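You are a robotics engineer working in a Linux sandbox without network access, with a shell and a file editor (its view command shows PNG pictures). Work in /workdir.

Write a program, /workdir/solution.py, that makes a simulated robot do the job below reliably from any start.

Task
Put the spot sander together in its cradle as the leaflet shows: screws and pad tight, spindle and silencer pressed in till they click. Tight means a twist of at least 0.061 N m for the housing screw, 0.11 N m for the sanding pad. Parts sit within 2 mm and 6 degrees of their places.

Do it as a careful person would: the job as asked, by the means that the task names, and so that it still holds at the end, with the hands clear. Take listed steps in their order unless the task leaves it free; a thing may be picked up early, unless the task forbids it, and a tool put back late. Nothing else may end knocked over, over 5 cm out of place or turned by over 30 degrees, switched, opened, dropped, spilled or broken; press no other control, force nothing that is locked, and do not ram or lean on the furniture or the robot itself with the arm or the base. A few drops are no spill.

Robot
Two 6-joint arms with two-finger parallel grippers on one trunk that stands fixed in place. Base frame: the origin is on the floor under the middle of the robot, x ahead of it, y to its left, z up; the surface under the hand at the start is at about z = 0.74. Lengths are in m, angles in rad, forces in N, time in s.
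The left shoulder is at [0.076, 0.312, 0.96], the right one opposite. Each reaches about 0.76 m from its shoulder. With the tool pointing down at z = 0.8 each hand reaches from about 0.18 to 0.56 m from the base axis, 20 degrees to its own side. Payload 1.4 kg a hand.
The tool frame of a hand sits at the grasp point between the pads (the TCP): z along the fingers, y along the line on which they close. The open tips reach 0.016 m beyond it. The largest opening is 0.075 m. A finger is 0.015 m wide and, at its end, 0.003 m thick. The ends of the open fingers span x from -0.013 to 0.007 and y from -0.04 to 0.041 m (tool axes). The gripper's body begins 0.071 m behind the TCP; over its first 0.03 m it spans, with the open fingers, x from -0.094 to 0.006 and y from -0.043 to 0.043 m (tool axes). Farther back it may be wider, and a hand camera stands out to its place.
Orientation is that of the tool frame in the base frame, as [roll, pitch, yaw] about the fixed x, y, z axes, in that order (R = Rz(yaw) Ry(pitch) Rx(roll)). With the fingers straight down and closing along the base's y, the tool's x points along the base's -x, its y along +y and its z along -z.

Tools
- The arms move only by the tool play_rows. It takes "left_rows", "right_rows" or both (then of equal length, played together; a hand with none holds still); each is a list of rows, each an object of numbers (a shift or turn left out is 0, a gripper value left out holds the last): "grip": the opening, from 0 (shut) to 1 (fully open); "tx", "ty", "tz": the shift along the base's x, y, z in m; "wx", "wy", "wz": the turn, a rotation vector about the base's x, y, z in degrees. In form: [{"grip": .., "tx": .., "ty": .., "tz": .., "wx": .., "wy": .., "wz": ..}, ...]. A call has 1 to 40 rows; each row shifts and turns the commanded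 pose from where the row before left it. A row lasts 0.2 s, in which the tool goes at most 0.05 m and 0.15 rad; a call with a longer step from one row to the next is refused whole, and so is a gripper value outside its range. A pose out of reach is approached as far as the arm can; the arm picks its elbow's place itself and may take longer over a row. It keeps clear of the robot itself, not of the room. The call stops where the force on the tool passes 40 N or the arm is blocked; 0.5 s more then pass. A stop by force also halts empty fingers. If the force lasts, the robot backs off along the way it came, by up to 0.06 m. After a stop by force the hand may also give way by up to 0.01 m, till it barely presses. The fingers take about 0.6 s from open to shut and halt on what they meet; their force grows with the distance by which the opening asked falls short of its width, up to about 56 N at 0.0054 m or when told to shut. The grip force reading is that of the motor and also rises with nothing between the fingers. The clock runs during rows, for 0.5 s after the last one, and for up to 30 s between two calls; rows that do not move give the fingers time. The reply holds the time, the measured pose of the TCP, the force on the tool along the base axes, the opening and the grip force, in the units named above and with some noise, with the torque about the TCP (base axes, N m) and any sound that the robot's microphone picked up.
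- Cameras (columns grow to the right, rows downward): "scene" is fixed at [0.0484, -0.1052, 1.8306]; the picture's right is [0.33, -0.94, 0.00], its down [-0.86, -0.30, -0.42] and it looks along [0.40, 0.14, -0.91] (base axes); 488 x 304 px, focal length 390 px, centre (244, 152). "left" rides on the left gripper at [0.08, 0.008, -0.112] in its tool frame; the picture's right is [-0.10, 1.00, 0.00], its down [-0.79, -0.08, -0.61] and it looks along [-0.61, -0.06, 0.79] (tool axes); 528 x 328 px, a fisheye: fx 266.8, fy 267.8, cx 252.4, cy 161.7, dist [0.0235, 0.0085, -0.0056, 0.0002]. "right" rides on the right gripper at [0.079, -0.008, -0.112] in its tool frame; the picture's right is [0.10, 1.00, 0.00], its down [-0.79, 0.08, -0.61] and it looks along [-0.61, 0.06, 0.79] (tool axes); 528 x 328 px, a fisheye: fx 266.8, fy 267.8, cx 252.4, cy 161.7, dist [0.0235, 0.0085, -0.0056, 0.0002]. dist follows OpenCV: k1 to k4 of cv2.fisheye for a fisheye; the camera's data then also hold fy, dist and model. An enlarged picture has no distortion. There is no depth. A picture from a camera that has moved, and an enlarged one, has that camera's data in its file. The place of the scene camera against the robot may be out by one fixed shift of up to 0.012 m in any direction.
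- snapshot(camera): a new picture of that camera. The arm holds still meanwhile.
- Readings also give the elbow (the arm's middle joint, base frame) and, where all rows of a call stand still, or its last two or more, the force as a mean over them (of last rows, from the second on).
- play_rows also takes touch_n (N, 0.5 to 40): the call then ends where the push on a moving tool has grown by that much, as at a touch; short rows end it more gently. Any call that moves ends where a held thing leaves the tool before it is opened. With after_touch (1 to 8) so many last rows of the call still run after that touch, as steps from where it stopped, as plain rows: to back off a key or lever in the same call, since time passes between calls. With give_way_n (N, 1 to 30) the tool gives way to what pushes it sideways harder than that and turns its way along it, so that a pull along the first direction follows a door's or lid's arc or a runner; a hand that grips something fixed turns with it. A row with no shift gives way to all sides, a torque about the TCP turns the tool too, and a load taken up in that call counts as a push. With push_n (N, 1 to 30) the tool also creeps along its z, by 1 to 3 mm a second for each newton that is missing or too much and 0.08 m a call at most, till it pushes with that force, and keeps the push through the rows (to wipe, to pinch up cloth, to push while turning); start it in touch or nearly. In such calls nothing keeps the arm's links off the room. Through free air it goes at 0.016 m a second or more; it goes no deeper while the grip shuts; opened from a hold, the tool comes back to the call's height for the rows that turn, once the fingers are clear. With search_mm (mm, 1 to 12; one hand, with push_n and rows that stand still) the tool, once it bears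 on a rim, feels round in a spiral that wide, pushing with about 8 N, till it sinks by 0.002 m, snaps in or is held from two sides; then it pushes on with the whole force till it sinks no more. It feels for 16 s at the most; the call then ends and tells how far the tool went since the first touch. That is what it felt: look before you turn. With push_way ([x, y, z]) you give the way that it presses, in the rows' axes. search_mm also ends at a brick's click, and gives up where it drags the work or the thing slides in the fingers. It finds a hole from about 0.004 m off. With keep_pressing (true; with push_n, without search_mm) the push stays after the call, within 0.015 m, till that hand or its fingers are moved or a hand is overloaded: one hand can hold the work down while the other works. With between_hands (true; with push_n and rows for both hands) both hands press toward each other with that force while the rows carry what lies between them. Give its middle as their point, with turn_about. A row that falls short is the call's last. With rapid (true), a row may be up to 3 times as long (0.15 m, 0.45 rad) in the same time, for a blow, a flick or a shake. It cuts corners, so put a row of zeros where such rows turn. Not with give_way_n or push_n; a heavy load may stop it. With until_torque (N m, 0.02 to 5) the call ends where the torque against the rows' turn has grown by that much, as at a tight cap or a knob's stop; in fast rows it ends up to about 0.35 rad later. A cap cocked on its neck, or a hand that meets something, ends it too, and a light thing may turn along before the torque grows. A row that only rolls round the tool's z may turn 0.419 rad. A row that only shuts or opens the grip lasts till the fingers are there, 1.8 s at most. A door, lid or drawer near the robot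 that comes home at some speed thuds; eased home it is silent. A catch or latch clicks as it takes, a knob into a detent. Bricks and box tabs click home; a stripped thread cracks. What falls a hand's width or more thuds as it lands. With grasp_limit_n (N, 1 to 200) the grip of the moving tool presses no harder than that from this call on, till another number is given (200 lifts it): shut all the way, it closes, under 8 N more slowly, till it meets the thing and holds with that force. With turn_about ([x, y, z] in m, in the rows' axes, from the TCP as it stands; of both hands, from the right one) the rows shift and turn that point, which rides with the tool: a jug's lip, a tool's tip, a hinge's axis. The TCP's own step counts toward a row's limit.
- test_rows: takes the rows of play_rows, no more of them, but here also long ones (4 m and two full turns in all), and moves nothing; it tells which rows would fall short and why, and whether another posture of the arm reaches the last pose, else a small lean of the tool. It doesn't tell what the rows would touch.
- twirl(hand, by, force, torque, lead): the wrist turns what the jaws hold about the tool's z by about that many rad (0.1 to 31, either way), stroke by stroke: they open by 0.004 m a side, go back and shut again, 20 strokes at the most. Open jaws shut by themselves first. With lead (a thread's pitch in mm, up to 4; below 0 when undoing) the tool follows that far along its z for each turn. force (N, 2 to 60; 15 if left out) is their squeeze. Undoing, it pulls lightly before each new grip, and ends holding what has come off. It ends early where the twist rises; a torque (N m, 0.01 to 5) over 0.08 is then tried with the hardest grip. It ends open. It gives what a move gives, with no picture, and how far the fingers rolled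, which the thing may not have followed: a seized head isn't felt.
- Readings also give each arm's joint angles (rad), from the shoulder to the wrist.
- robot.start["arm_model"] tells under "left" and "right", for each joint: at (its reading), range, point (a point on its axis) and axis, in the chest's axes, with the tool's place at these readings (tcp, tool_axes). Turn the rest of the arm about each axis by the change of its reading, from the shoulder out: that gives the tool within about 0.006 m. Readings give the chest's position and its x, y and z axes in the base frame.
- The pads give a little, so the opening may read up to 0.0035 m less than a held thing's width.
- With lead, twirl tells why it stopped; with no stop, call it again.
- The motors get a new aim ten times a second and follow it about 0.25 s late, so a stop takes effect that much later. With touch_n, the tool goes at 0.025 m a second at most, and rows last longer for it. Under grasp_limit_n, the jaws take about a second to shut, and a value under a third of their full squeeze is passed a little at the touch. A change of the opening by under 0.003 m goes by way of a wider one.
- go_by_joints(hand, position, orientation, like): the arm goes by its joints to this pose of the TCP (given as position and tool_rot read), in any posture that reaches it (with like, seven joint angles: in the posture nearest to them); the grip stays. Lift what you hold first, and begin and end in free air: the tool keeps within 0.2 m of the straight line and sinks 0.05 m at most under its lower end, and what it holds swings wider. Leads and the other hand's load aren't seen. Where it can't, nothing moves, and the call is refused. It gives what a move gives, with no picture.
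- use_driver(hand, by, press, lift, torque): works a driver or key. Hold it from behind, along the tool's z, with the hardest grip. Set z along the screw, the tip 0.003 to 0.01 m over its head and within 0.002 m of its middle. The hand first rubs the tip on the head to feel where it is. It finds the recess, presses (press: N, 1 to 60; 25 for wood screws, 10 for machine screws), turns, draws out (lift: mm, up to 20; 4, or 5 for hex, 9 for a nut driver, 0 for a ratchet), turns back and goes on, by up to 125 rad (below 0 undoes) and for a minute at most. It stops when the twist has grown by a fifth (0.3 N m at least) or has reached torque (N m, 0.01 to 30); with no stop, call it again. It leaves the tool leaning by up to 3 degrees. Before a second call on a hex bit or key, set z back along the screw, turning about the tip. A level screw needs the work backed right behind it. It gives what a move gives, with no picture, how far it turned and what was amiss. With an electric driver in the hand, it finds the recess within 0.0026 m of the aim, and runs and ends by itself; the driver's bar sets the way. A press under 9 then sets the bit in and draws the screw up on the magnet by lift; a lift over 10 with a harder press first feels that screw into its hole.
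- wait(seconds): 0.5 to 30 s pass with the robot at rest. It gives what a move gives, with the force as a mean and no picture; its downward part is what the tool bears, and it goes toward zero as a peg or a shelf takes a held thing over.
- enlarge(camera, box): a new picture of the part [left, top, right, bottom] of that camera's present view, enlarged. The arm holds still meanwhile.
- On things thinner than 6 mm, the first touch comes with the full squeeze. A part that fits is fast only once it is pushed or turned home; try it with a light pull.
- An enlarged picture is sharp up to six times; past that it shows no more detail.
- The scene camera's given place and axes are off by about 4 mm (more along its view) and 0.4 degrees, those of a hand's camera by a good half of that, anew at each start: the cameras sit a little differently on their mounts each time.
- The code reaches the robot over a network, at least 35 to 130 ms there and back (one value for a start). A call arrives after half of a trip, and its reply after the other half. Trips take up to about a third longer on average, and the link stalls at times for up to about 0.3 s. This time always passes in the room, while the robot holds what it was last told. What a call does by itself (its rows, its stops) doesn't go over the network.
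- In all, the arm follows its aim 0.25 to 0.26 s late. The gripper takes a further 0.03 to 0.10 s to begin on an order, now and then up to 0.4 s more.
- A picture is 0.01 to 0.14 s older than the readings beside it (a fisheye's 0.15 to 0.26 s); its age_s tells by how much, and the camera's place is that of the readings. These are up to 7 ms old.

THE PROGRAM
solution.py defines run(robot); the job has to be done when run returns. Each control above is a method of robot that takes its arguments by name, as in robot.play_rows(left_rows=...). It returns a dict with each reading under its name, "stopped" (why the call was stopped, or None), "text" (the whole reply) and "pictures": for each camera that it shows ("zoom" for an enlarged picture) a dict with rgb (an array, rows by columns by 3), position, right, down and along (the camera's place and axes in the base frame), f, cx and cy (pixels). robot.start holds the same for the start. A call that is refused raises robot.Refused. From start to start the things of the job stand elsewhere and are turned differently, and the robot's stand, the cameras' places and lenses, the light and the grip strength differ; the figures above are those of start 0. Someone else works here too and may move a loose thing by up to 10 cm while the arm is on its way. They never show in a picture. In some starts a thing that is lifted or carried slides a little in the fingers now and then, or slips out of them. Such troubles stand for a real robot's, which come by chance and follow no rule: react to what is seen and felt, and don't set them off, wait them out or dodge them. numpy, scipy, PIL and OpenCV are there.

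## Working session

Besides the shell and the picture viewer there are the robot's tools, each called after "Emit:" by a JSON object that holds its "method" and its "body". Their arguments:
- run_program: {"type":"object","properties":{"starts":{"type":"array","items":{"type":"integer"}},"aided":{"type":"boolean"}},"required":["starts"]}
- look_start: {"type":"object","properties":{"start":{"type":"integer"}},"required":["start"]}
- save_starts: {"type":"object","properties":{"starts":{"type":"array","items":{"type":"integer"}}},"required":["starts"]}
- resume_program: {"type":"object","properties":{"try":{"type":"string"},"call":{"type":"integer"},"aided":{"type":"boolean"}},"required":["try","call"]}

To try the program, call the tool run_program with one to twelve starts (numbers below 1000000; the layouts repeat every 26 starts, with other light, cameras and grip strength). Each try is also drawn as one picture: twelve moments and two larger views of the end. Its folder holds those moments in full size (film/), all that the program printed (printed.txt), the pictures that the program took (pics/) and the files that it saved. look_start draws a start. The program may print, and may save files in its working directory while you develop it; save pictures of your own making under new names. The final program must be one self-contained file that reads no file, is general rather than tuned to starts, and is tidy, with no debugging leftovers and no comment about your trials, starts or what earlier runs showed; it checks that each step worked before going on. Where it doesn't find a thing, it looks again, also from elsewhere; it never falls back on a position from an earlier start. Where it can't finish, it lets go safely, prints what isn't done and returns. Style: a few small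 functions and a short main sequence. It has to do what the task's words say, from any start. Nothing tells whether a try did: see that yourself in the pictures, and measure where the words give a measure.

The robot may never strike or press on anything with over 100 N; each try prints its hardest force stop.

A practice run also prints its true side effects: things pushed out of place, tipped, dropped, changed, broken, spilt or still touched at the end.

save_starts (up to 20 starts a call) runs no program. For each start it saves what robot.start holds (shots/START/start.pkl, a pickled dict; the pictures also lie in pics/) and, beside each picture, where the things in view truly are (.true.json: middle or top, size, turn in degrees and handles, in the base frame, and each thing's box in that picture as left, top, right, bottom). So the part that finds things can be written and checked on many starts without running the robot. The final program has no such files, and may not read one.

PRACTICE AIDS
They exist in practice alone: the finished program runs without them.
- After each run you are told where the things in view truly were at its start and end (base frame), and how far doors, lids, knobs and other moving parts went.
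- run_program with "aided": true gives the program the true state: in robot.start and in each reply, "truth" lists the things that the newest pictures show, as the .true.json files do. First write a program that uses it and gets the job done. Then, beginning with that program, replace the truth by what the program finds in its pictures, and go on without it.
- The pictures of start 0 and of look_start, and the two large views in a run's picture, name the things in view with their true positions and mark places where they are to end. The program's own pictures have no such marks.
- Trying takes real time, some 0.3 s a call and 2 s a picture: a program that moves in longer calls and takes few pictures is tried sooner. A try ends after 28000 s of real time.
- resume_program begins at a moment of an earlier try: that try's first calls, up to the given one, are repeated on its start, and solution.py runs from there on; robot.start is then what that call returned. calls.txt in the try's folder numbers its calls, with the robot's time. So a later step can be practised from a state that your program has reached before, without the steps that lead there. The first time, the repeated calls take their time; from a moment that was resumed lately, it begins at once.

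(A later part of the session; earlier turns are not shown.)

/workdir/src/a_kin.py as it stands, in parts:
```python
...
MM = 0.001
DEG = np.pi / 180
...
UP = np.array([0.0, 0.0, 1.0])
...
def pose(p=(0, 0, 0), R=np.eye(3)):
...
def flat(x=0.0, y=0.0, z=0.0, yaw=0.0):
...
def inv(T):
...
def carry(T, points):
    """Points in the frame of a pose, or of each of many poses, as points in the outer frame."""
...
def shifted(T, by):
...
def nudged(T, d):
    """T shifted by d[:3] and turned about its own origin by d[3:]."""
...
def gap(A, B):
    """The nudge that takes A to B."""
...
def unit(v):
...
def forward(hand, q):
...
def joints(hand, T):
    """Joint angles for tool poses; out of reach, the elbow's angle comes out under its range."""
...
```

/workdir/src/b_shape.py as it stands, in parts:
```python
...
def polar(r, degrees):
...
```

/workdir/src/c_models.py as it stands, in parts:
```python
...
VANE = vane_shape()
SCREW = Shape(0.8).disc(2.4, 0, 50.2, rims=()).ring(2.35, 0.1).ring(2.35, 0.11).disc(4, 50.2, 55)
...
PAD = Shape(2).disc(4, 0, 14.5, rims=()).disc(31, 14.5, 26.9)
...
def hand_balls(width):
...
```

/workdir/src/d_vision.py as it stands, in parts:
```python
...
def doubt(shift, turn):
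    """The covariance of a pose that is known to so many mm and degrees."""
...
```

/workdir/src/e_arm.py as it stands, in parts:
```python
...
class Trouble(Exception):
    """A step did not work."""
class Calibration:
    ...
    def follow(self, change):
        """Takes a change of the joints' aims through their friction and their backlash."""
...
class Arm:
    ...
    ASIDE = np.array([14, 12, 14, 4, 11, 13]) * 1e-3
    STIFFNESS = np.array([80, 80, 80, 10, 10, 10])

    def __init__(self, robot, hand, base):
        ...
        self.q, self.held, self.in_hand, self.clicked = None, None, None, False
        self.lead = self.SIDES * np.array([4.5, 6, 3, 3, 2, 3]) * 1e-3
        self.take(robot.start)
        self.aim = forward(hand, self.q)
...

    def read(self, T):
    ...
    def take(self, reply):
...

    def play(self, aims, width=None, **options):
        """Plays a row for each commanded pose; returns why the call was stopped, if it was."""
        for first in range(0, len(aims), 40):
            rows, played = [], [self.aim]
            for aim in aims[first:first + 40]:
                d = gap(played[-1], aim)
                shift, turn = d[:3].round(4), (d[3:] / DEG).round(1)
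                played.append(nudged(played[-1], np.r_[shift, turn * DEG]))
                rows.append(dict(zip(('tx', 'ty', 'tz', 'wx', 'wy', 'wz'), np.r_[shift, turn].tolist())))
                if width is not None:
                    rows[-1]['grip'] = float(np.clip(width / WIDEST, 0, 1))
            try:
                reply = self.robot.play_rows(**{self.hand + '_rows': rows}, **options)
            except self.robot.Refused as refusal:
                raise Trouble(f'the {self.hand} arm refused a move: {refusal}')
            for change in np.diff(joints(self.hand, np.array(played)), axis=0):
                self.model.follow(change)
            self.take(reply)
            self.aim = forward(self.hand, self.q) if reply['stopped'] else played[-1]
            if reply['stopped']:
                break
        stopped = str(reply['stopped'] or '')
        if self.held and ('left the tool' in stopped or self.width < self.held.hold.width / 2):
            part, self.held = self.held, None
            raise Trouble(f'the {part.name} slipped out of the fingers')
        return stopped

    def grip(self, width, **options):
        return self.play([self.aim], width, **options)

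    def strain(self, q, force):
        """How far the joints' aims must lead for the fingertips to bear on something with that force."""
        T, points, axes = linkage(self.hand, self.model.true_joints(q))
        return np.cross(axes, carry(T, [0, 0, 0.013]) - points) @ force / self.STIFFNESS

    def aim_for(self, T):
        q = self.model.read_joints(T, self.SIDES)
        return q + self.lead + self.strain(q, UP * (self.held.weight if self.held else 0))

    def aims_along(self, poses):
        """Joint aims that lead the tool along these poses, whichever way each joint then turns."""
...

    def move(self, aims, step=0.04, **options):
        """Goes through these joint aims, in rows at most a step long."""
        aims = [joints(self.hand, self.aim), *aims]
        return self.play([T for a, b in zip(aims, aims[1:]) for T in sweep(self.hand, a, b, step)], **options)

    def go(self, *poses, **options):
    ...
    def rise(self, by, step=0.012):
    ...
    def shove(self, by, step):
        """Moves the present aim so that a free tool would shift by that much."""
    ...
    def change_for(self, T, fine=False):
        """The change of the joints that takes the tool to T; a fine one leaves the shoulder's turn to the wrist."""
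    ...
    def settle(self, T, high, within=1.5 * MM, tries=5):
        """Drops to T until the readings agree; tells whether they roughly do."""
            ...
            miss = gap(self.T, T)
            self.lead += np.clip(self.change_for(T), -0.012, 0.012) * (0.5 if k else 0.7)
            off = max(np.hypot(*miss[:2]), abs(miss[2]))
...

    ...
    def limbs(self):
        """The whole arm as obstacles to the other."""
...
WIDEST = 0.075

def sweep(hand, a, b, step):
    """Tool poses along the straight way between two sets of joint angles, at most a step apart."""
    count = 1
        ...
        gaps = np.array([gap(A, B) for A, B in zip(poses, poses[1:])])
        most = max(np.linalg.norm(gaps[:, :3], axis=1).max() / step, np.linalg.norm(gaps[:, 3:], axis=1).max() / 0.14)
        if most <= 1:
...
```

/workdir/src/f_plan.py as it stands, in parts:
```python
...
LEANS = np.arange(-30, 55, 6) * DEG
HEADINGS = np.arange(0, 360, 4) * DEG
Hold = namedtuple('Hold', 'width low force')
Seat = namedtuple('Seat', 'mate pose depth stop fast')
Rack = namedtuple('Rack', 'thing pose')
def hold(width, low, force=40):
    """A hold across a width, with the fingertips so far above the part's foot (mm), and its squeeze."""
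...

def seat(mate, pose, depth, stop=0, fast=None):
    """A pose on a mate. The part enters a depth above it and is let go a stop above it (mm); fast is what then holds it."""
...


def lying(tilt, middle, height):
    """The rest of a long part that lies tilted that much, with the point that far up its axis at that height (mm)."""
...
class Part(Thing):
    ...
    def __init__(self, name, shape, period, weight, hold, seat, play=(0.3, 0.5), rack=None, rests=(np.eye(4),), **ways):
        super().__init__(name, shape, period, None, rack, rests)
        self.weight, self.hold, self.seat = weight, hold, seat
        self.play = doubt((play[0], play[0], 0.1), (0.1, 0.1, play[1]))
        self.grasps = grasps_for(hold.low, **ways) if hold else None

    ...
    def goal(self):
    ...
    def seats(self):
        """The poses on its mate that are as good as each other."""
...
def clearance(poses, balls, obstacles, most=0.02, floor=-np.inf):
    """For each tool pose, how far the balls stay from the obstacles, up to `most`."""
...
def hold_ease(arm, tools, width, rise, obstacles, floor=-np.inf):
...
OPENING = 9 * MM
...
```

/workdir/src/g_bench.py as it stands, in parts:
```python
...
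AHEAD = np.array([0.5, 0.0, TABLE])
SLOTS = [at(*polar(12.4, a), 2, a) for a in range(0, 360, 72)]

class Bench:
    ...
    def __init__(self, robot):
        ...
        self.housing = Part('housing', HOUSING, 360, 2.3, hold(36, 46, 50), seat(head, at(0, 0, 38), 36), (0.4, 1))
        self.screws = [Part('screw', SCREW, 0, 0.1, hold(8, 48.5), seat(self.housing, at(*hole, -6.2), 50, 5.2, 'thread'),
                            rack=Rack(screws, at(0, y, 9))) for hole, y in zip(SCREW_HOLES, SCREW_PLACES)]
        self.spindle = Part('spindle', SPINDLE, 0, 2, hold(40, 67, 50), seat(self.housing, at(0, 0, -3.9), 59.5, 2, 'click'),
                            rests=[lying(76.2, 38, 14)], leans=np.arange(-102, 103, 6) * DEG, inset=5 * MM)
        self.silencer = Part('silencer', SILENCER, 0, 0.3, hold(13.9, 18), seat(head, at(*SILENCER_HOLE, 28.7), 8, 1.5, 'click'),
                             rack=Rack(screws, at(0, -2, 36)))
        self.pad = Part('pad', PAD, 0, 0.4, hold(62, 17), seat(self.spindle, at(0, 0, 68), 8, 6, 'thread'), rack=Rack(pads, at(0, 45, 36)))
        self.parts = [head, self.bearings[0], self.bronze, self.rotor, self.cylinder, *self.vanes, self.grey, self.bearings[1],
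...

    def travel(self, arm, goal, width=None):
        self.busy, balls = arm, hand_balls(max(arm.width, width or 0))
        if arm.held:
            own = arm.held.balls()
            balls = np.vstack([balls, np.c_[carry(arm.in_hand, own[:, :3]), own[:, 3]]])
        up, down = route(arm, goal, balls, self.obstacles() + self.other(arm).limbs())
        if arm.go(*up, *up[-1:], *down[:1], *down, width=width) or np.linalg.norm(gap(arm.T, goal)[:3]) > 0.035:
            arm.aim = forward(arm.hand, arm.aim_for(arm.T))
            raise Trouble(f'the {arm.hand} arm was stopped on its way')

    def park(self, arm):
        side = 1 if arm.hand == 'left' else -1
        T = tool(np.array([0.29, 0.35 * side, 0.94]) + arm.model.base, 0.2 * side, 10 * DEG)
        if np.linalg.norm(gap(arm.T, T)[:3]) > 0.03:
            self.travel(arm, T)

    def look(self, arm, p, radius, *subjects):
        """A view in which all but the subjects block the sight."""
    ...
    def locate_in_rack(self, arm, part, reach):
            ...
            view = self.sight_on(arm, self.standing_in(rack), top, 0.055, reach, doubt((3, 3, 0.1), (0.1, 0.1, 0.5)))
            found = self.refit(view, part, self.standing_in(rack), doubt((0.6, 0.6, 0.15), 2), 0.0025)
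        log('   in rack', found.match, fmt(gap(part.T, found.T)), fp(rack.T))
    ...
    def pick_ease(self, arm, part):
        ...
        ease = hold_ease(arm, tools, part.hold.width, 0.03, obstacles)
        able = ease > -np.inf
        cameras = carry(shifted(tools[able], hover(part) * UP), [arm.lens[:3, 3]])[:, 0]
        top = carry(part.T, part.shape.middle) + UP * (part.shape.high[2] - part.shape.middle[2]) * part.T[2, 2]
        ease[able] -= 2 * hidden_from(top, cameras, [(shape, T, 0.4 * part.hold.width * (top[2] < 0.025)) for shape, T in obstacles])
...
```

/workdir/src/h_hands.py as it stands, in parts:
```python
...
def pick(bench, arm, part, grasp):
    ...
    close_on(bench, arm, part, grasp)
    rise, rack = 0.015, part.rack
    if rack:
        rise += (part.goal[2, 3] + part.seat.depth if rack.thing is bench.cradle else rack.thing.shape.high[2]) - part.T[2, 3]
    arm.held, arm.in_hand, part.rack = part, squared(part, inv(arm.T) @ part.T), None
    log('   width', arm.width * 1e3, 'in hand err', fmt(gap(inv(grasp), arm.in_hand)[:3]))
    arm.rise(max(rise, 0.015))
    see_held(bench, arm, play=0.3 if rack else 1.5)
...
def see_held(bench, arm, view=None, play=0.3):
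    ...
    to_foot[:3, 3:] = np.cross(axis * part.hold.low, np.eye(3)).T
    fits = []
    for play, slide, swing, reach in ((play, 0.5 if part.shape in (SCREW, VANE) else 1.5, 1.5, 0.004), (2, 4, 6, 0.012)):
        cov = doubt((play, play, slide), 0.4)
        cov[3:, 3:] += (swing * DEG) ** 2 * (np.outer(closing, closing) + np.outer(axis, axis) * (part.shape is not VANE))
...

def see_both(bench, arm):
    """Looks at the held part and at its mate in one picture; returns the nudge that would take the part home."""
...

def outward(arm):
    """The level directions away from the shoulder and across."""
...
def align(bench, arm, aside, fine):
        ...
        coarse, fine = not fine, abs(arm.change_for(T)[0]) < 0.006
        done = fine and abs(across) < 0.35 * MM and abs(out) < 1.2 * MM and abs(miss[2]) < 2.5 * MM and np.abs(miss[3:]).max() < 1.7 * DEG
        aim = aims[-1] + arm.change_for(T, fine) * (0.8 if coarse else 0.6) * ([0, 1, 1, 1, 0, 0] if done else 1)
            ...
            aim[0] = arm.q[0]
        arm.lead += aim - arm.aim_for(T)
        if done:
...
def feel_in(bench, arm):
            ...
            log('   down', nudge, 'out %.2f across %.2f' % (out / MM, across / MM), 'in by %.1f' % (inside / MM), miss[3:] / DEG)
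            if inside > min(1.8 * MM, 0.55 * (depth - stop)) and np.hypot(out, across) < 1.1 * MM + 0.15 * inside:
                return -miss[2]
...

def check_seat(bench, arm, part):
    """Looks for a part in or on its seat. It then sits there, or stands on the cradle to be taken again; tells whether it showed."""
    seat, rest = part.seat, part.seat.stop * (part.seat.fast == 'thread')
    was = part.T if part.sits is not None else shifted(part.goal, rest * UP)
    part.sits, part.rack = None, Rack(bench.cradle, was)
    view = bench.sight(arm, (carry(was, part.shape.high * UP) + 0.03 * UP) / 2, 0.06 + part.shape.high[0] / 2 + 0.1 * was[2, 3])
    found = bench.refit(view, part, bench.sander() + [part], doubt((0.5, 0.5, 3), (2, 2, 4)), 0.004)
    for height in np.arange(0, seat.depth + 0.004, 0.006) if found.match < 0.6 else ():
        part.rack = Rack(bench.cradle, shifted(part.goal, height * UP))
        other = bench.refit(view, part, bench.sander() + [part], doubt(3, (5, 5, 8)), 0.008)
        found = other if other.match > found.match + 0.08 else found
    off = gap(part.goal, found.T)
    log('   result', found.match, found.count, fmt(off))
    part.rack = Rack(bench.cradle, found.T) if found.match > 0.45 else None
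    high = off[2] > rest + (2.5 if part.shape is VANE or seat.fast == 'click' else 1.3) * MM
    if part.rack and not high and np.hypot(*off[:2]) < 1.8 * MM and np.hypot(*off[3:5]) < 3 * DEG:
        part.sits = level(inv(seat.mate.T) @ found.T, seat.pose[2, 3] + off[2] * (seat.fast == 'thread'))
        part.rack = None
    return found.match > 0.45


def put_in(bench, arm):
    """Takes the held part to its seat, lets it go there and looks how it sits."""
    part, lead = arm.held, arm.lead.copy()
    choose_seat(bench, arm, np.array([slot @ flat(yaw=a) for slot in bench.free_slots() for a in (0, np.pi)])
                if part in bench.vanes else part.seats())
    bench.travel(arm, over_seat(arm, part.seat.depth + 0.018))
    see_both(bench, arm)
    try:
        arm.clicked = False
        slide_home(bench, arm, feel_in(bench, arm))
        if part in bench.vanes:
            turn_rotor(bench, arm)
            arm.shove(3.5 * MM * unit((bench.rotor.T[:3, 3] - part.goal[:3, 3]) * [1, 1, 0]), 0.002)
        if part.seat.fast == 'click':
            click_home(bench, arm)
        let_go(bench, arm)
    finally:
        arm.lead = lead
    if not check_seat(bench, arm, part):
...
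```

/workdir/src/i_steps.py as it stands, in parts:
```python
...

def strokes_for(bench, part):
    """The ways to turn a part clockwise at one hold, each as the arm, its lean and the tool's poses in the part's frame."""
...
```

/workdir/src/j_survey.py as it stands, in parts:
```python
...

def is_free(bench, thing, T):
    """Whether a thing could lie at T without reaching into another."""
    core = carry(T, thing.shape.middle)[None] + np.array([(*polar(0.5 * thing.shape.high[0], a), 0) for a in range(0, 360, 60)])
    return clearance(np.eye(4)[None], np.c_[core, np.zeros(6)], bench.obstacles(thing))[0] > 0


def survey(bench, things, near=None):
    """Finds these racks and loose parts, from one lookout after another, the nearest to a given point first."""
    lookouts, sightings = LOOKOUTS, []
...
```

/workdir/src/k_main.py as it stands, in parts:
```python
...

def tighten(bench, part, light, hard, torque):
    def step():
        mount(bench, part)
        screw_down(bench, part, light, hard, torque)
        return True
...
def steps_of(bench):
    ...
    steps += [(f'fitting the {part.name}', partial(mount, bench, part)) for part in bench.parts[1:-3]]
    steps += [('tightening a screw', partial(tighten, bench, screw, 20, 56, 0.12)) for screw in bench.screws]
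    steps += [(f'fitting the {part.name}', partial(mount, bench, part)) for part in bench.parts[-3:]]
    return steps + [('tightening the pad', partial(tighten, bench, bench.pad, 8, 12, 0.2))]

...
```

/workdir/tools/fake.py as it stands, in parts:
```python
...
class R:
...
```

View /workdir/v/a.png

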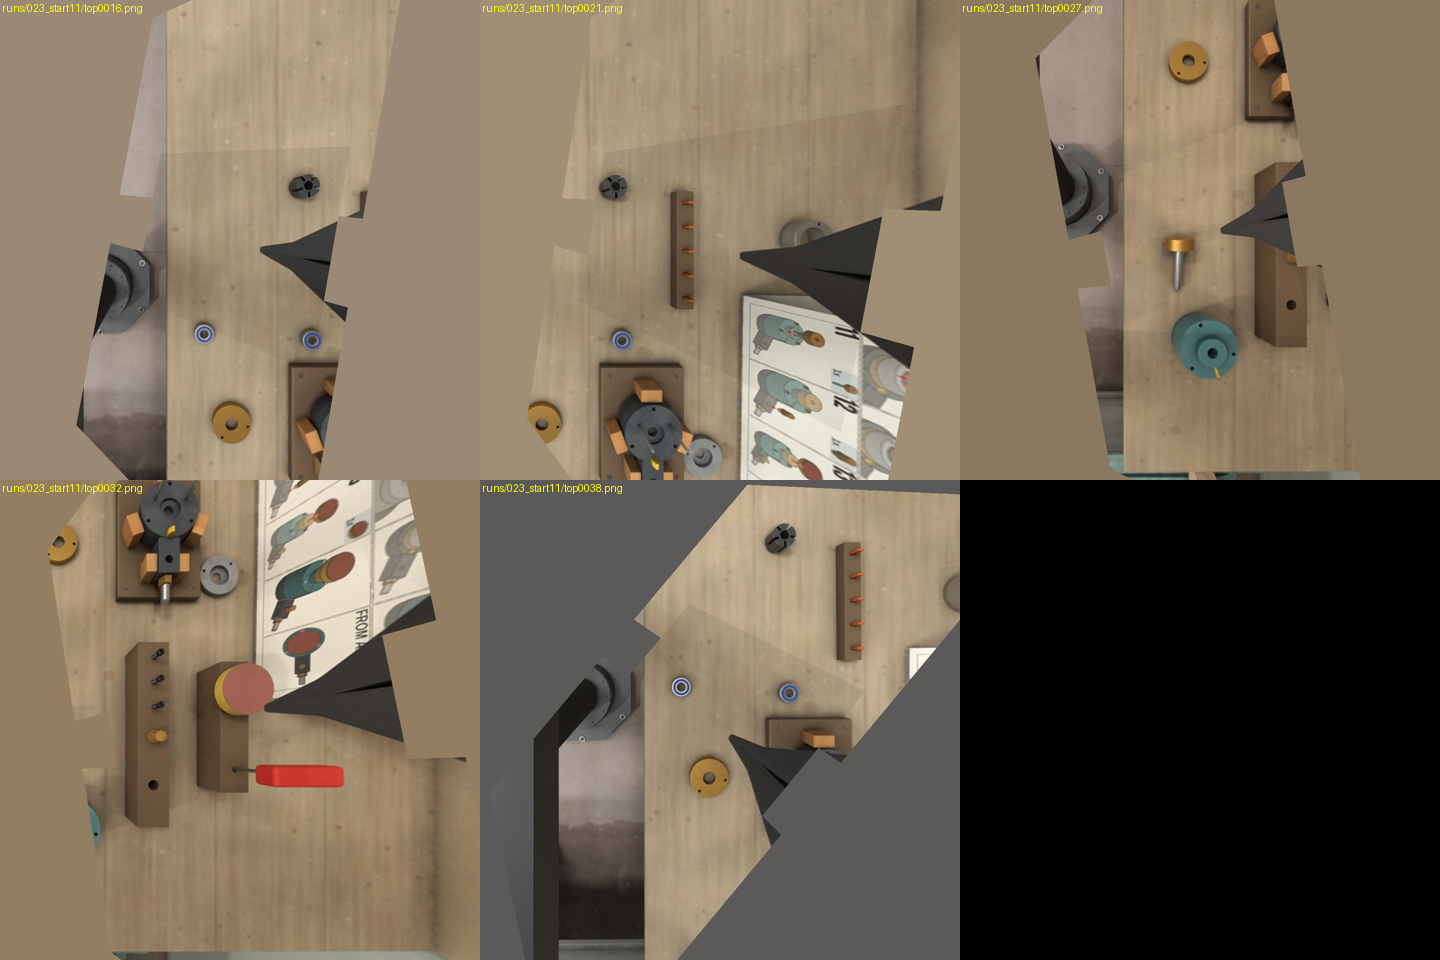

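```bash
cd /workdir; cp -r src old/src_023; cat tools/ed.py; cat src/a_kin.py | sed -n 1,140p | grep -n "^def \|^[A-Z]" ; cat tools/t2.py; cat tools/sim.py
```

```text
def sub(f,a,b):
    f='/workdir/'+(f if '/' in f else next('src/'+x for x in __import__('os').listdir('/workdir/src') if x.startswith(f+'_')))
    s=open(f).read(); assert s.count(a)==1,(f,a,s.count(a)); open(f,'w').write(s.replace(a,b))
def span(f,a,b,new):
    f='/workdir/'+(f if '/' in f else next('src/'+x for x in __import__('os').listdir('/workdir/src') if x.startswith(f+'_')))
    s=open(f).read(); assert s.count(a)==1,(f,a,s.count(a)); i=s.index(a); j=s.index(b,i+1) if b else len(s); open(f,'w').write(s[:i]+new+s[j:])
11:MM = 0.001
12:DEG = np.pi / 180
13:TABLE = 0.74
14:UP = np.array([0.0, 0.0, 1.0])
19:def pose(p=(0, 0, 0), R=np.eye(3)):
25:def rot(v):
29:def rotvec(R):
33:def flat(x=0.0, y=0.0, z=0.0, yaw=0.0):
37:def inv(T):
41:def carry(T, points):
46:def shifted(T, by):
52:def nudged(T, d):
57:def turned(T, about, angle):
62:def gap(A, B):
67:def yaw_of(T):
71:def wrap(a, period=2 * np.pi):
75:def unit(v):
79:def tool(p, heading, lean):
86:SHOULDER = {'left': np.array([0.06, 0.3, 0.96]), 'right': np.array([0.06, -0.3, 0.96])}
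87:UPPER, FORE, FORE_BEND, WRIST = 0.264, np.hypot(0.245, 0.06), np.arctan2(0.06, 0.245), 0.074
88:TCP_FROM_WRIST = np.array([0.044, 0.0, 0.1663])
89:LOW = np.array([-2.5, -1.535, 0.52, -1.535, -1.535, -2.059])
90:HIGH = np.array([2.5, 2.059, 3.054, 1.535, 1.535, 2.059])
93:def linkage(hand, q):
109:def forward(hand, q):
113:def joints(hand, T):
129:def levers(q):
138:def slack(q):
exec(open('/workdir/tools/sim.py').read())
for st in map(int,sys.argv[1:]):
    b=fake_bench(st);o=f'{st:2d}';t=time.time();choose_twin(b,*b.bearings)
    for p in(b.bearings[0],b.bronze,b.rotor,b.cylinder,b.vanes[0],b.vanes[4],b.grey,b.bearings[1],b.housing,*b.screws,b.spindle,b.silencer,b.pad):
        a,g,e=best_grasp(b,p)
        o+=f" | {p.name[:3]} {a.hand[0]}{e:.1f}@{lean_of(g):.0f}" if e>-9 else f" | {p.name[:3]} pick{best_grasp(b,p,False)[2]:.1f} goal{max(b.goal_ease(a,p).max() for a in b.arms):.1f}"
        p.sits=p.seat.pose
        if p.name in('screw','pad'):
            a,_,s=max(strokes_for(b,p),key=lambda way: len(way[2]) - 8 * abs(way[1]));o+=f' S{a.hand[0]}{len(s)*4}@{lean_of(s[0]):.0f}'
    print(o,round(time.time()-t))
exec(open('/workdir/tools/lib.py').read())
from lays import *
class Fake:
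    def __init__(s,st): s.start=pickle.load(open(f'/workdir/shots/{st}/start.pkl','rb'))
def fake_bench(st):
    C=np.array([*cradle_at(st),.74]);b=Bench(Fake(st));b.centre_on(C-AHEAD);k=0
    for r,t in zip(b.racks,((60,240),(-25,-300),(80,-290))): r.place=at(*t,0)
    find_leaflet(b)
    nm={'bronze end plate':b.bronze,'slotted rotor':b.rotor,'motor cylinder':b.cylinder,'grey end plate':b.grey,'motor housing':b.housing}
    for x in layout(st):
        p=np.array(x['centre'])-C
        if x['name'] in nm: nm[x['name']].place=flat(p[0],p[1],0,(x['yaw']+(0 if 'rotor' in x['name'] else 90))*DEG)
        if x['name']=='ball bearing': b.bearings[k].place=flat(p[0],p[1]);k+=1
        if x['name']=='sander spindle': b.spindle.place=flat(*p,(x['yaw']-90)*DEG)@pose(R=rot((0,76.2*DEG,0)))@flat(0,0,-.038)
    return b
VERBOSE=False
def fp(T): return fmt(gap(I4,T))
def log(*a): print(*a)
def lean_of(T): return np.arcsin(-T[2,0])/DEG
def head_of(T): return np.arctan2(-T[0,1],T[1,1])/DEG
```

```bash
cd /workdir; cat > /tmp/p1.py <<'E'
exec(open('/workdir/tools/ed.py').read())
# ---- arm
sub('e',"""    STIFFNESS = np.array([80, 80, 80, 10, 10, 10])
""","""    LEAD = SIDES * np.array([3.5, 6.5, 3.5, 4, 3, 2.5]) * 1e-3
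    MOST = np.array([14, 25, 45, 30, 22, 20]) * 1e-3
    STIFFNESS = np.array([80, 80, 80, 10, 10, 10])
""")
sub('e',"""        self.lead = self.SIDES * np.array([4.5, 6, 3, 3, 2, 3]) * 1e-3
""","""        self.lead, self.unsure = self.LEAD, False
""")
span('e',"    def play(self, aims, width=None, **options):","    def strain(",'''    def play(self, aims, width=None, **options):
        """Plays a row for each commanded pose, with one width or one each; returns why the call was stopped, if it was."""
        steps = list(zip(aims, np.broadcast_to(width, len(aims))))
        while steps:
            rows, played = [], [self.aim]
            for aim, width in steps[:40]:
                d = gap(played[-1], aim)
                shift, turn = d[:3].round(4), (d[3:] / DEG).round(1)
                played.append(nudged(played[-1], np.r_[shift, turn * DEG]))
                rows.append(dict(zip(('tx', 'ty', 'tz', 'wx', 'wy', 'wz'), np.r_[shift, turn].tolist())))
                if width is not None:
                    rows[-1]['grip'] = float(np.clip(width / WIDEST, 0, 1))
            try:
                reply = self.robot.play_rows(**{self.hand + '_rows': rows}, **options)
            except self.robot.Refused as refusal:
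                raise Trouble(f'the {self.hand} arm refused a move: {refusal}')
            for change in np.diff(joints(self.hand, np.array(played)), axis=0):
                self.model.follow(change)
            self.take(reply)
            stopped = str(reply['stopped'] or '')
            self.aim, steps = (forward(self.hand, self.q), []) if stopped else (played[-1], steps[40:])
            self.unsure |= bool(stopped) or 'out of reach' in reply['text']
        if self.held and ('left the tool' in stopped or self.width < self.held.hold.width / 2):
            part, self.held = self.held, None
            raise Trouble(f'the {part.name} slipped out of the fingers')
        return stopped

    def grip(self, width, **options):
        return self.play([self.aim], width, **options)

    def find_aim(self):
        """After a stop it is unsure what pose the robot aims at; a drop in free air shows it."""
        self.unsure = False
        self.move(self.drop(self.T), 0.02)
        self.aim = forward(self.hand, self.aim_for(self.T))

    def lead_by(self, change):
        extra = self.lead + change - self.LEAD
        self.lead = self.LEAD + extra / max(np.abs(extra / self.MOST).max(), 1)

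''')
sub('e',"self.lead += np.clip(self.change_for(T), -0.012, 0.012) * (0.5 if k else 0.7)","self.lead_by(self.change_for(T) * (0.5 if k else 0.6))")
sub('e',"""def sweep(hand, a, b, step):
    \"\"\"Tool poses along the straight way between two sets of joint angles, at most a step apart.\"\"\"""","""def sweep(hand, a, b, step, turn=0.14):
    \"\"\"Tool poses along the straight way between two sets of joint angles, at most a step and a turn apart.\"\"\"""")
sub('e',"max() / 0.14)","max() / turn)")
sub('e',"""    def move(self, aims, step=0.04, **options):
        \"\"\"Goes through these joint aims, in rows at most a step long.\"\"\"
        aims = [joints(self.hand, self.aim), *aims]
        return self.play([T for a, b in zip(aims, aims[1:]) for T in sweep(self.hand, a, b, step)], **options)
""","""    def rows(self, aims, step=0.04, turn=0.14):
        return [T for a, b in zip(aims, aims[1:]) for T in sweep(self.hand, a, b, step, turn)]

    def move(self, aims, step=0.04, **options):
        \"\"\"Goes through these joint aims, in rows at most a step long.\"\"\"
        return self.play(self.rows([joints(self.hand, self.aim), *aims], step), **options)
""")
# ---- plan
sub('f',"Seat = namedtuple('Seat', 'mate pose depth stop fast')","Seat = namedtuple('Seat', 'mate pose depth stop clicks thread')\nThread = namedtuple('Thread', 'rest turns light hard torque')")
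span('f',"def seat(mate","def lying",'''def seat(mate, pose, depth, stop=0, clicks=False, thread=None):
    """A pose on a mate. The part enters a depth above it and is let go a stop above it (mm).

    On a thread it rests that high (m) at first; so many turns with a light grip (N) run it down, and a hard one gives the torque.
    """
    return Seat(mate, pose, depth * MM, stop * MM, clicks, thread)


''')
sub('f',"""    able = ease > -np.inf
    if able.any():
        room = np.min(""","""    body = hand_balls(width + OPENING)
    body = body[body[:, 2] < 0]
    able = ease > -np.inf
    if able.any():
        ease[able] -= 100 * np.maximum(0.012 - (carry(tools[able], body[:, :3])[..., 2] - body[:, 3]).min(1), 0) ** 0.9
        room = np.min(""")
# ---- bench
sub('g',"at(*hole, -6.2), 50, 5.2, 'thread'),\n                            rack","at(*hole, -6.2), 50, 16, thread=SCREW_THREAD),\n                            rack")
sub('g',"59.5, 2, 'click')","59.5, 2, clicks=True)")
sub('g',"8, 1.5, 'click')","8, 1.5, clicks=True)")
sub('g',"8, 6, 'thread'), rack=Rack(pads, at(0, 45, 36)))","8, 3.7, thread=PAD_THREAD),\n                        rack=Rack(pads, at(0, 45, 36)))")
sub('g',"SLOTS = [","SCREW_THREAD, PAD_THREAD = Thread(5.1 * MM, 6, 20, 56, 0.12), Thread(3.5 * MM, 2.5, 8, 12, 0.2)\nSLOTS = [")
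span('g',"    def travel(self","    def park(",'''    def travel(self, arm, goal, width=None):
        self.busy, arm.lead, balls = arm, arm.LEAD, hand_balls(max(arm.width, width or 0))
        if arm.held:
            own = arm.held.balls()
            balls = np.vstack([balls, np.c_[carry(arm.in_hand, own[:, :3]), own[:, 3]]])
        up, down = route(arm, goal, balls, self.obstacles() + self.other(arm).limbs())
        if arm.go(*up, *up[-1:], *down[:1], *down, width=width):
            raise Trouble(f'the {arm.hand} arm was stopped on its way')
        off = gap(arm.T, goal)
        if arm.unsure or np.linalg.norm(off[:3]) > 0.014 or np.linalg.norm(off[3:]) > 3 * DEG:
            log('   resync', fmt(off))
            arm.find_aim()
            arm.go(goal)
        if np.linalg.norm(gap(arm.T, goal)[:3]) > 0.03:
            raise Trouble(f'the {arm.hand} arm does not get there')

''')
sub('g',"doubt((0.6, 0.6, 0.15), 2), 0.0025)","doubt((0.6, 0.6, 0.15), 5 if part.shape is VANE else 2), 0.0025)")
# ---- hands
sub('h',"""    rise, rack = 0.015, part.rack
    if rack:
        rise += (""","""    rise, rack = 0.02, part.rack
    if rack:
        rise += 0.015 + (""")
sub('h',"arm.rise(max(rise, 0.015))","arm.rise(max(rise, 0.02))")
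sub('h',"""    fits = []
    for play, slide, swing, reach in ((play, 0.5 if part.shape in (SCREW, VANE) else 1.5, 1.5, 0.004), (2, 4, 6, 0.012)):
""","""    fits, thin = [], part.shape in (SCREW, VANE)
    for play, slide, swing, reach in ((play / 2, 0.2, 1.5, 0.004), (0.6, 2, 6, 0.01)) if thin else ((play, 1.5, 1.5, 0.004), (2, 4, 6, 0.012)):
""")
span('h',"def see_both(","def outward(",'''def see_mate(bench, view, part):
    mate = part.seat.mate
    found = bench.refit(view, mate, bench.sander(), mate.play)
    if found.match > 0.4:
        mate.sits = level(inv(mate.seat.mate.T) @ found.T, mate.sits[2, 3])


def see_both(bench, arm):
    """Looks at the held part and at its mate in one picture; returns the nudge that would take the part home."""
    part, T = arm.held, arm.T @ arm.in_hand
    low, high = np.array([*part.goal[:2, 3] * 0.7, max(part.goal[2, 3] - 0.03, 0.02)]), carry(T, part.shape.high * UP)
    view = bench.sight(arm, (low + high) / 2, max(0.058, np.linalg.norm(high - low) / 2 + part.shape.high[0]))
    see_mate(bench, view, part)
    view.blockers = [b for b in view.blockers if b[0] is not part.shape] + [(t.shape, t.T, 0.3 * MM) for t in bench.sander()]
    if part.shape is not VANE or (arm.T @ arm.in_hand)[2, 3] > part.goal[2, 3] + part.seat.depth + MM:
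        see_held(bench, arm, view)
    return gap(arm.T @ arm.in_hand, part.goal)


''')
sub('h',"abs(miss[2]) < 2.5 * MM and np.abs","abs(miss[2]) < 3.2 * MM and np.abs")
sub('h',"arm.lead += aim - arm.aim_for(T)","arm.lead_by(aim - arm.aim_for(T))")
sub('h',"np.hypot(out, across) < 1.1 * MM + 0.15 * inside:","np.hypot(out, across) < 1.1 * MM + (0.3 if arm.held.shape is SCREW else 0.15) * inside:")
span('h',"def check_seat(","def put_in(",'''def check_seat(bench, arm, part):
    """Looks for a part in or on its seat. It then sits there, or stands on the cradle to be taken again; tells whether it showed."""
    seat, rest = part.seat, part.seat.thread.rest if part.seat.thread else 0
    height = part.T[2, 3] - part.goal[2, 3] if part.sits is not None else rest
    part.sits, part.rack = None, Rack(bench.cradle, shifted(part.goal, height * UP))
    view = bench.sight(arm, (carry(part.T, part.shape.high * UP) + 0.03 * UP) / 2, 0.06 + part.shape.high[0] / 2 + 0.1 * part.T[2, 3])
    see_mate(bench, view, part)
    part.rack = Rack(bench.cradle, shifted(part.goal, height * UP))
    play = 0.15 if part.shape is SCREW else 0.5
    found = bench.refit(view, part, bench.sander() + [part], doubt((play, play, 3), (4 * play, 4 * play, 4)), 0.004)
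    for height in np.arange(0, seat.depth + 0.004, 0.006) if found.match < (0.45 if part.shape is VANE else 0.6) else ():
        part.rack = Rack(bench.cradle, shifted(part.goal, height * UP))
        other = bench.refit(view, part, bench.sander() + [part], doubt(3, (5, 5, 8)), 0.008)
        found = other if other.match > found.match + 0.08 and other.count > 0.7 * found.count else found
    off = gap(part.goal, found.T)
    log('   result', found.match, found.count, fmt(off))
    part.rack = Rack(bench.cradle, found.T) if found.match > 0.45 else None
    high, aside, tilt = (3.5, 3.5, 12) if part.shape is VANE else (2.5 if seat.clicks or seat.thread else 1.3, 1.8, 3)
    if part.rack and off[2] < rest + high * MM and np.hypot(*off[:2]) < aside * MM and np.hypot(*off[3:5]) < tilt * DEG:
        part.sits, part.rack = level(inv(seat.mate.T) @ found.T, seat.pose[2, 3] + off[2] * bool(seat.thread)), None
    return found.match > 0.45


''')
span('h',"def put_in(","",'''def put_in(bench, arm):
    """Takes the held part to its seat, lets it go there and looks how it sits."""
    part = arm.held
    choose_seat(bench, arm, np.array([slot @ flat(yaw=a) for slot in bench.free_slots() for a in (0, np.pi)])
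                if part in bench.vanes else part.seats())
    bench.travel(arm, over_seat(arm, part.seat.depth + 0.018))
    see_both(bench, arm)
    arm.clicked = False
    slide_home(bench, arm, feel_in(bench, arm))
    if part in bench.vanes:
        turn_rotor(bench, arm)
        arm.shove(3.5 * MM * unit((bench.rotor.T[:3, 3] - part.goal[:3, 3]) * [1, 1, 0]), 0.002)
    if part.seat.clicks:
        click_home(bench, arm)
    let_go(bench, arm)
    if not check_seat(bench, arm, part):
        raise Trouble(f'the {part.name} does not show in its seat')
''')
span('i',"def strokes_for(","",'''def stroke_for(bench, part):
    """The arm that turns a threaded part farthest at one hold, and the tool's poses, clockwise, in the part's frame."""
    ways, obstacles = [], bench.obstacles(part)
    for arm in bench.arms:
        ease = hold_ease(arm, level(part.goal, part.goal[2, 3]) @ part.grasps, part.hold.width, 0.015, obstacles,
                         part.goal[2, 3] + part.hold.low + 3 * MM)
        for lean, row, grasps in zip(LEANS, ease > STROKE_EASE, part.grasps):
            for first in np.nonzero(row & ~np.roll(row, 1))[0] if abs(lean) < 40 * DEG else ():
                grasps_on = np.roll(grasps, -first, 0)[:np.argmin(np.roll(row, -first))][::-1]
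                ways.append((min(len(grasps_on), 42) - 14 * abs(lean), arm, grasps_on))
    score, arm, grasps = max(ways, key=lambda way: way[0], default=(0, None, ()))
    if len(grasps) < 6:
        raise Trouble(f'no hand can turn the {part.name}')
    return arm, middle_of(grasps, 42)


STROKE_EASE = -0.6


def middle_of(poses, count):
    return poses[max(len(poses) - count, 0) // 2:][:count]


def stroke_poses(part, grasps):
    """The tool's poses in a stroke. They lie so deep that the fingertips round a screw rest on the housing."""
    return level(part.T, part.goal[2, 3] - MM) @ grasps


def height_of(bench, arm, part):
    """Measures how high a threaded part still stands."""
    if not check_seat(bench, arm, part) or part.sits is None:
        raise Trouble(f'the {part.name} does not stand in its thread')
    return part.T[2, 3] - part.goal[2, 3]


def has_grip(arm, part, T):
    return abs(arm.width - part.hold.width + 1.2 * MM) < 2 * MM and np.linalg.norm(gap(arm.T, T)[:2]) < 4.5 * MM


def come_onto(bench, arm, part, grasps, force):
    """Looks at a threaded part from the start of a stroke, comes down and grips it; returns its height."""
    width = min(part.hold.width + OPENING, WIDEST)
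    for _ in range(3):
        if arm.width < width - 3 * MM:
            arm.grip(width)
        bench.park(bench.other(arm))
        bench.travel(arm, shifted(stroke_poses(part, grasps)[0], 0.026 * UP), width)
        height = height_of(bench, arm, part)
        T = stroke_poses(part, grasps)[0]
        arm.settle(shifted(T, 6 * MM * UP), 0.012, 2.2 * MM, 3)
        arm.go(shifted(T, 3 * MM * UP), T)
        arm.grip(0, grasp_limit_n=force)
        log('   onto', force, fmt(gap(T, arm.T)), 'w %.1f' % (arm.width * 1e3), 'height %.1f' % (height * 1e3))
        if has_grip(arm, part, T):
            return height
    raise Trouble(f'the fingers miss the {part.name}')


def turn_so_far(arm, poses):
    return np.argmin([np.linalg.norm(gap(T, arm.T)[3:]) for T in poses]) * HEADINGS[1]


def quick_stroke(arm, part, poses):
    """Turns the gripped part along these poses, goes back over it with open fingers and grips it anew; returns the turn."""
    width = min(part.hold.width + OPENING + 0.004 * (part.shape is PAD), WIDEST)
    forth = [joints(arm.hand, arm.aim), *arm.aims_along(poses)[[*range(4, len(poses) - 1, 4), -1, -1]]]
    back = [arm.aim_for(T) for T in shifted(poses[[-1, *range(len(poses) - 1, 0, -6), 0]], 0.016 * UP)]
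    down = [*arm.drop(poses[0], 0.014)[1:]]
    forth, back = arm.rows(forth, 0.1, 0.44), arm.rows([forth[-1], *back, *down], 0.1, 0.44)
    stopped = arm.play([*forth, forth[-1], *back, back[-1]], [0] * len(forth) + [width] * (len(back) + 1) + [0], rapid=True)
    miss = gap(arm.T, poses[0])[:3]
    log('   stroke', (len(poses) - 1) * 4, 'miss', miss @ arm.T[:3, :3] * 1e3, 'z %.1f' % (-miss[2] * 1e3), 'w %.1f' % (arm.width * 1e3), stopped[:60])
    along = unit(np.cross(arm.T[:3, 1], UP))
    arm.lead_by(0.4 * arm.change_for(shifted(arm.T, along * (along @ miss))))
    return turn_so_far(arm, poses) if stopped else (len(poses) - 1) * HEADINGS[1]


def run_down(bench, arm, part, grasps):
    """Turns a threaded part with a light grip until it is nearly tight."""
    thread, ready = part.seat.thread, False
    for _ in range(90):
        if not ready or part.turns_left < 0.1:
            height = come_onto(bench, arm, part, grasps, thread.light)
            part.turns_left = max(part.turns_left, (height - 1.5 * MM) / thread.rest * thread.turns)
            if part.turns_left < 0.1:
                return
        poses = stroke_poses(part, grasps[:int(part.turns_left * len(HEADINGS)) + 2])
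        part.turns_left -= quick_stroke(arm, part, poses) / (2 * np.pi)
        ready = has_grip(arm, part, poses[0]) and not arm.unsure
    raise Trouble(f'the {part.name} does not run down')


def screw_down(bench, part):
    """Runs a threaded part down and turns it on with a hard grip, until its torque has twice stopped the hand at once,
    or the fingers have slid more than a full turn round the seated part."""
    arm, grasps = stroke_for(bench, part)
    log('##### screw down', part.name, arm.hand, len(grasps) * 4, 'lean', lean_of(grasps[0]))
    run_down(bench, arm, part, grasps)
    thread, stops, slid, height = part.seat.thread, 0, 0, 0
    arm.grip(0, grasp_limit_n=thread.hard)
    for _ in range(20):
        poses = stroke_poses(part, grasps[:26])
        stopped = 'torque grew' in arm.move(arm.aims_along(poses)[[*range(1, len(poses)), -1]], until_torque=thread.torque)
        turn = turn_so_far(arm, poses)
        log('   hard', turn / DEG, stopped, 'w %.1f' % (arm.width * 1e3), (arm.T[:3, 3] - poses[int(turn / HEADINGS[1] + .5)][:3, 3]) * 1e3)
        stops, slid = stops + stopped if turn < 30 * DEG else 0, slid + turn * (height < 0.8 * MM)
        if stops == 2 or slid > 9:
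            break
        height = come_onto(bench, arm, part, grasps, thread.hard)
    arm.grip(min(part.hold.width + OPENING, WIDEST))
    arm.rise(0.03)
    if stops < 2 and slid < 9 or height_of(bench, arm, part) > 1.5 * MM:
        raise Trouble(f'the {part.name} does not come tight')
''')
sub('f',"        self.weight, self.hold, self.seat = weight, hold, seat\n","        self.weight, self.hold, self.seat = weight, hold, seat\n        self.turns_left = seat.thread.turns if seat.thread else 0\n")
sub('k',"""def tighten(bench, part, light, hard, torque):
    def step():
        mount(bench, part)
        screw_down(bench, part, light, hard, torque)""","""def tighten(bench, part):
    def step():
        mount(bench, part)
        screw_down(bench, part)""")
sub('k',"partial(tighten, bench, screw, 20, 56, 0.12)","partial(tighten, bench, screw)")
sub('k',"partial(tighten, bench, bench.pad, 8, 12, 0.2)","partial(tighten, bench, bench.pad)")
span('j',"def is_free(","def survey(",'''def is_free(bench, thing, T):
    """Whether a thing could lie at T without reaching into another."""
    middle = thing.shape.middle
    core = [(*(middle[:2] + polar(0.5 * thing.shape.high[0], a)), z, 0) for a in range(0, 360, 60) for z in (middle[2], 3 * MM)]
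    return clearance(T[None], np.array(core), bench.obstacles(thing))[0] > 0


''')
E
python3 /tmp/p1.py; grep -n "fast" src/*.py tools/fake.py tools/dev.py; cat tools/fake.py
```

```text
tools/fake.py:26:            z=S[2,3] if p.seat.fast!='thread' else p.true[2,3] if p.on else S[2,3]+5.1*MM
tools/fake.py:41:                if p.on and p.seat.fast=='thread':
tools/fake.py:48:                    low=(S[2,3]+(5.1*MM if p.seat.fast=='thread' else 0) if S is not None else 0 if P[2,2]>.9 else -1)
tools/fake.py:49:                    if P[2,3]<low: text='heard: snap' if p.seat.fast=='click' and S is not None else '';T=shifted(T,(low-P[2,3])*UP)
tools/fake.py:60:                        if w<x.hold.width<h['w'] and np.linalg.norm(g-[0,0,.014])<.007 and not(x.on and x.seat.fast!='thread'): h['held'],h['in'],h['count']=x,I,0;h['w']=x.hold.width-MM;break
# offline smoke test: perfect arm, oracle vision.  usage: fake.py START [fault ...]
exec(open('/workdir/tools/sim.py').read())
import os,traceback,copy
ST=int(sys.argv[1]);FAULTS=dict(a.split('=') for a in sys.argv[2:]);os.makedirs('/tmp/fk',exist_ok=True);os.chdir('/tmp/fk')
W=fake_bench(ST);C=np.array([*cradle_at(ST),.74]);rng=np.random.default_rng(ST)
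for p in W.parts+W.fixtures: p.true=p.T.copy();p.on=p is W.head
def seats_of(p):
    m=W.bronze if p is W.rotor else W.rotor if p.shape is VANE else W.housing if p.shape in(SCREW,SPINDLE) else W.spindle if p is W.pad else W.head
    if p.shape is VANE: return [m.true@s for s in SLOTS]
    if p.shape is SCREW: return [m.true@s.seat.pose for s in W.screws]
    if p.shape is BEARING: return [W.head.true@at(0,0,35)]+[W.grey.true@at(0,0,3)]*W.grey.on
    return [m.true@p.seat.pose]
def seat_near(p,T,r=1.2*MM): return next((S for S in sorted(seats_of(p),key=lambda S:np.linalg.norm((S-T)[:3,3])) if np.hypot(*(S-T)[:2,3])<r and T[2,3]<S[2,3]+p.seat.depth+MM),None)
class R:
    class Refused(Exception): pass
    def __init__(s):
        s.start=W.robot.start;s.t=0;s.h={}
        for a in W.arms: s.h[a.hand]=dict(aim=a.aim.copy(),T=a.aim.copy(),w=.075,held=None,mount=a.mount,opt=a.optics,count=0)
    def reply(s,stopped=None,text=''):
        r=dict(stopped=stopped,text=text,time_s=round(s.t,1))
        for k,h in s.h.items(): r|={k+'_position':h['T'][:3,3],k+'_tool_rot':Rotation.from_matrix(h['T'][:3,:3]).as_euler('xyz'),k+'_grip_width':h['w']}
        return r
    def drop(s,h,lost=False):
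        p,h['held']=h['held'],None;S=None if lost else seat_near(p,p.true,2*MM)
        if S is not None:
            z=S[2,3] if p.seat.fast!='thread' else p.true[2,3] if p.on else S[2,3]+5.1*MM
            p.true=flat(*S[:2,3],z,yaw_of(S) if p.period and p is not W.rotor else yaw_of(p.true));p.on=True
        else:
            xy=p.true[:2,3]+(np.array([0,.13]) if np.hypot(*p.true[:2,3])<.1 else 0);r=p.rests[-1] if lost else p.rests[0]
            p.true=flat(*xy,0,yaw_of(p.true@inv(r)))@shifted(r,-r[:3,3]*[1,1,0]);p.on=False;print('   [world] on table',p.name,fp(p.true))
    def play_rows(s,left_rows=None,right_rows=None,rapid=False,until_torque=None,grasp_limit_n=None):
        hand='left' if left_rows else 'right';h=s.h[hand];text='';s.t+=.6;assert 0<len(left_rows or right_rows)<=40
        for r in left_rows or right_rows:
            d=np.array([r[k] for k in('tx','ty','tz','wx','wy','wz')])*[1,1,1,DEG,DEG,DEG];s.t+=.2
            if np.linalg.norm(d[:3])>.05*(1+2*rapid) or np.linalg.norm(d[3:])>.15*(1+2*rapid): raise s.Refused(f'long row {d}')
            h['aim']=nudged(h['aim'],d);q=joints(hand,h['aim'])
            if slack(q)<-.25: print('   [world] out of reach',q)
            p=h['held'];T=forward(hand,q-W.arms[hand=='right'].strain(q,UP*(p.weight if p else 0))-Arm.SIDES*np.array([4.5,6,3,3,2,3])*1e-3+rng.normal(size=6)*3e-4)
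            if p:
                P=shifted(T,-C)@h['in'];S=seat_near(p,P,(6 if seat_near(p,p.true) is None else 25)*MM);turn=wrap(yaw_of(P)-yaw_of(p.true));h['count']+=1
                if p.on and p.seat.fast=='thread':
                    z=p.true[2,3]+turn/2/np.pi*.8*MM;p.true=flat(*p.true[:2,3],max(z,seat_near(p,p.true)[2,3]),yaw_of(P))
                    if z<p.true[2,3] and until_torque: h['aim']=h['T'];return s.reply('the torque grew by the amount asked')
                elif p.shape is VANE and seat_near(p,p.true,2*MM) is not None and P[2,3]<.064 and abs(turn)>.02:
                    for x in [W.rotor]+[v for v in W.vanes if v.on]: x.true=flat(yaw=turn)@x.true
                    p.true=P
                else:
                    low=(S[2,3]+(5.1*MM if p.seat.fast=='thread' else 0) if S is not None else 0 if P[2,2]>.9 else -1)
                    if P[2,3]<low: text='heard: snap' if p.seat.fast=='click' and S is not None else '';T=shifted(T,(low-P[2,3])*UP)
                    if S is not None and P[2,3]<S[2,3]+p.seat.depth-MM: T=shifted(T,(S-P)[:3,3]*[1,1,0])
                    p.true=shifted(T,-C)@h['in']
                    if FAULTS.get(p.name.split()[0])==str(h['count']): del FAULTS[p.name.split()[0]];s.drop(h,True);h['w']=0;h['aim']=h['T']=T;return s.reply('the held thing left the tool')
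            h['T']=T
            if 'grip' in r:
                w=r['grip']*.075
                if p and w>h['w']+MM: s.drop(h)
                if not h['held']:
                    for x in W.parts[1:]:
                        I=inv(shifted(T,-C))@x.true;g=carry(I,x.hold.low*UP)
                        if w<x.hold.width<h['w'] and np.linalg.norm(g-[0,0,.014])<.007 and not(x.on and x.seat.fast!='thread'): h['held'],h['in'],h['count']=x,I,0;h['w']=x.hold.width-MM;break
                    else: h['w']=w
        return s.reply(None,text)
    def enlarge(s,camera,box):
        s.t+=.1
        if camera=='scene': return dict(pictures=dict(zoom=s.start['pictures']['scene']))
        h=s.h[camera];T=h['T']@h['mount'];o=h['opt'];k=528/(box[2]-box[0]);assert box[0]>-1e-6 and box[3]<328.01
        return dict(pictures=dict(zoom=dict(rgb=np.zeros((528,528,3),np.uint8),f=o['f']*k*.9,cx=(o['cx']-box[0])*k,cy=(o['cy']-box[1])*k,position=T[:3,3],right=T[:3,0],down=T[:3,1],along=T[:3,2])))
robot=R()
def oracle(view,group,T,reach,period=0):
    shape=group[0][0]
    if shape in FINGERS.values(): return Fit(T,doubt(.1,.1),.9,99)
    cam=min((shifted(h['T']@h['mount'],-C) for h in robot.h.values()),key=lambda c:np.linalg.norm((c-view.T)[:3,3]));fix=view.T@inv(cam)
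    x=min((x for x in W.parts+W.fixtures if x.shape is shape),key=lambda x:np.linalg.norm((fix@x.true-T)[:3,3]));X=fix@x.true
    if isinstance(x,Part): X=min((X@flat(yaw=a) for a in np.arange(0,6.28,x.period or DEG/2)),key=lambda Y:np.linalg.norm(gap(Y,T)[3:]))
    n=len(view.edges(group,X));ok=np.linalg.norm((X-T)[:3,3])<reach*1.5+.002 and n>8
    if 0<n<25: print('   [world] few edges',x.name,n)
    return Fit(X if ok else T,doubt(.1,.1),.9*ok,n)
def search(view,group,T,cov,reach,period=0,enough=.8): return oracle(view,group,T,reach)
def fit(views,group,T,cov,*a): return oracle(views[0],group,T,.003)
def spot(view,group,rests,period,cells,slack=1,count=4):
    if group[0][0] is CRADLE: return [(.9,pose(C-AHEAD))]
    return [(.9,x.true) for x in W.parts+W.fixtures if x.shape is group[0][0] and not x.on and len(cells) and np.abs(cells-x.true[:3,3])[:,:2].max(1).min()<.06 and any(abs(r[2,2]-x.true[2,2])<.1 and abs(r[2,3]-x.true[2,3])<.003 for r in rests)]
def truths(*a): pass
def log(*a):
    if str(a[0]).startswith(('##','TROU','   rotor','   better','   tighten','   regrip','   clicked')): print(*[round(float(x),2) if isinstance(x,(float,np.floating)) else x for x in a])
b=Bench(robot)
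for k,(name,step) in enumerate(steps_of(b)):
    try: step()
    except Trouble as t: print('STOPPED',k,name,t);break
clear_hands(b);print('sim',round(robot.t),'off:',[p.name for p in W.parts[1:] if not p.on or p.true[2,3]>seat_near(p,p.true)[2,3]+MM/2])
```

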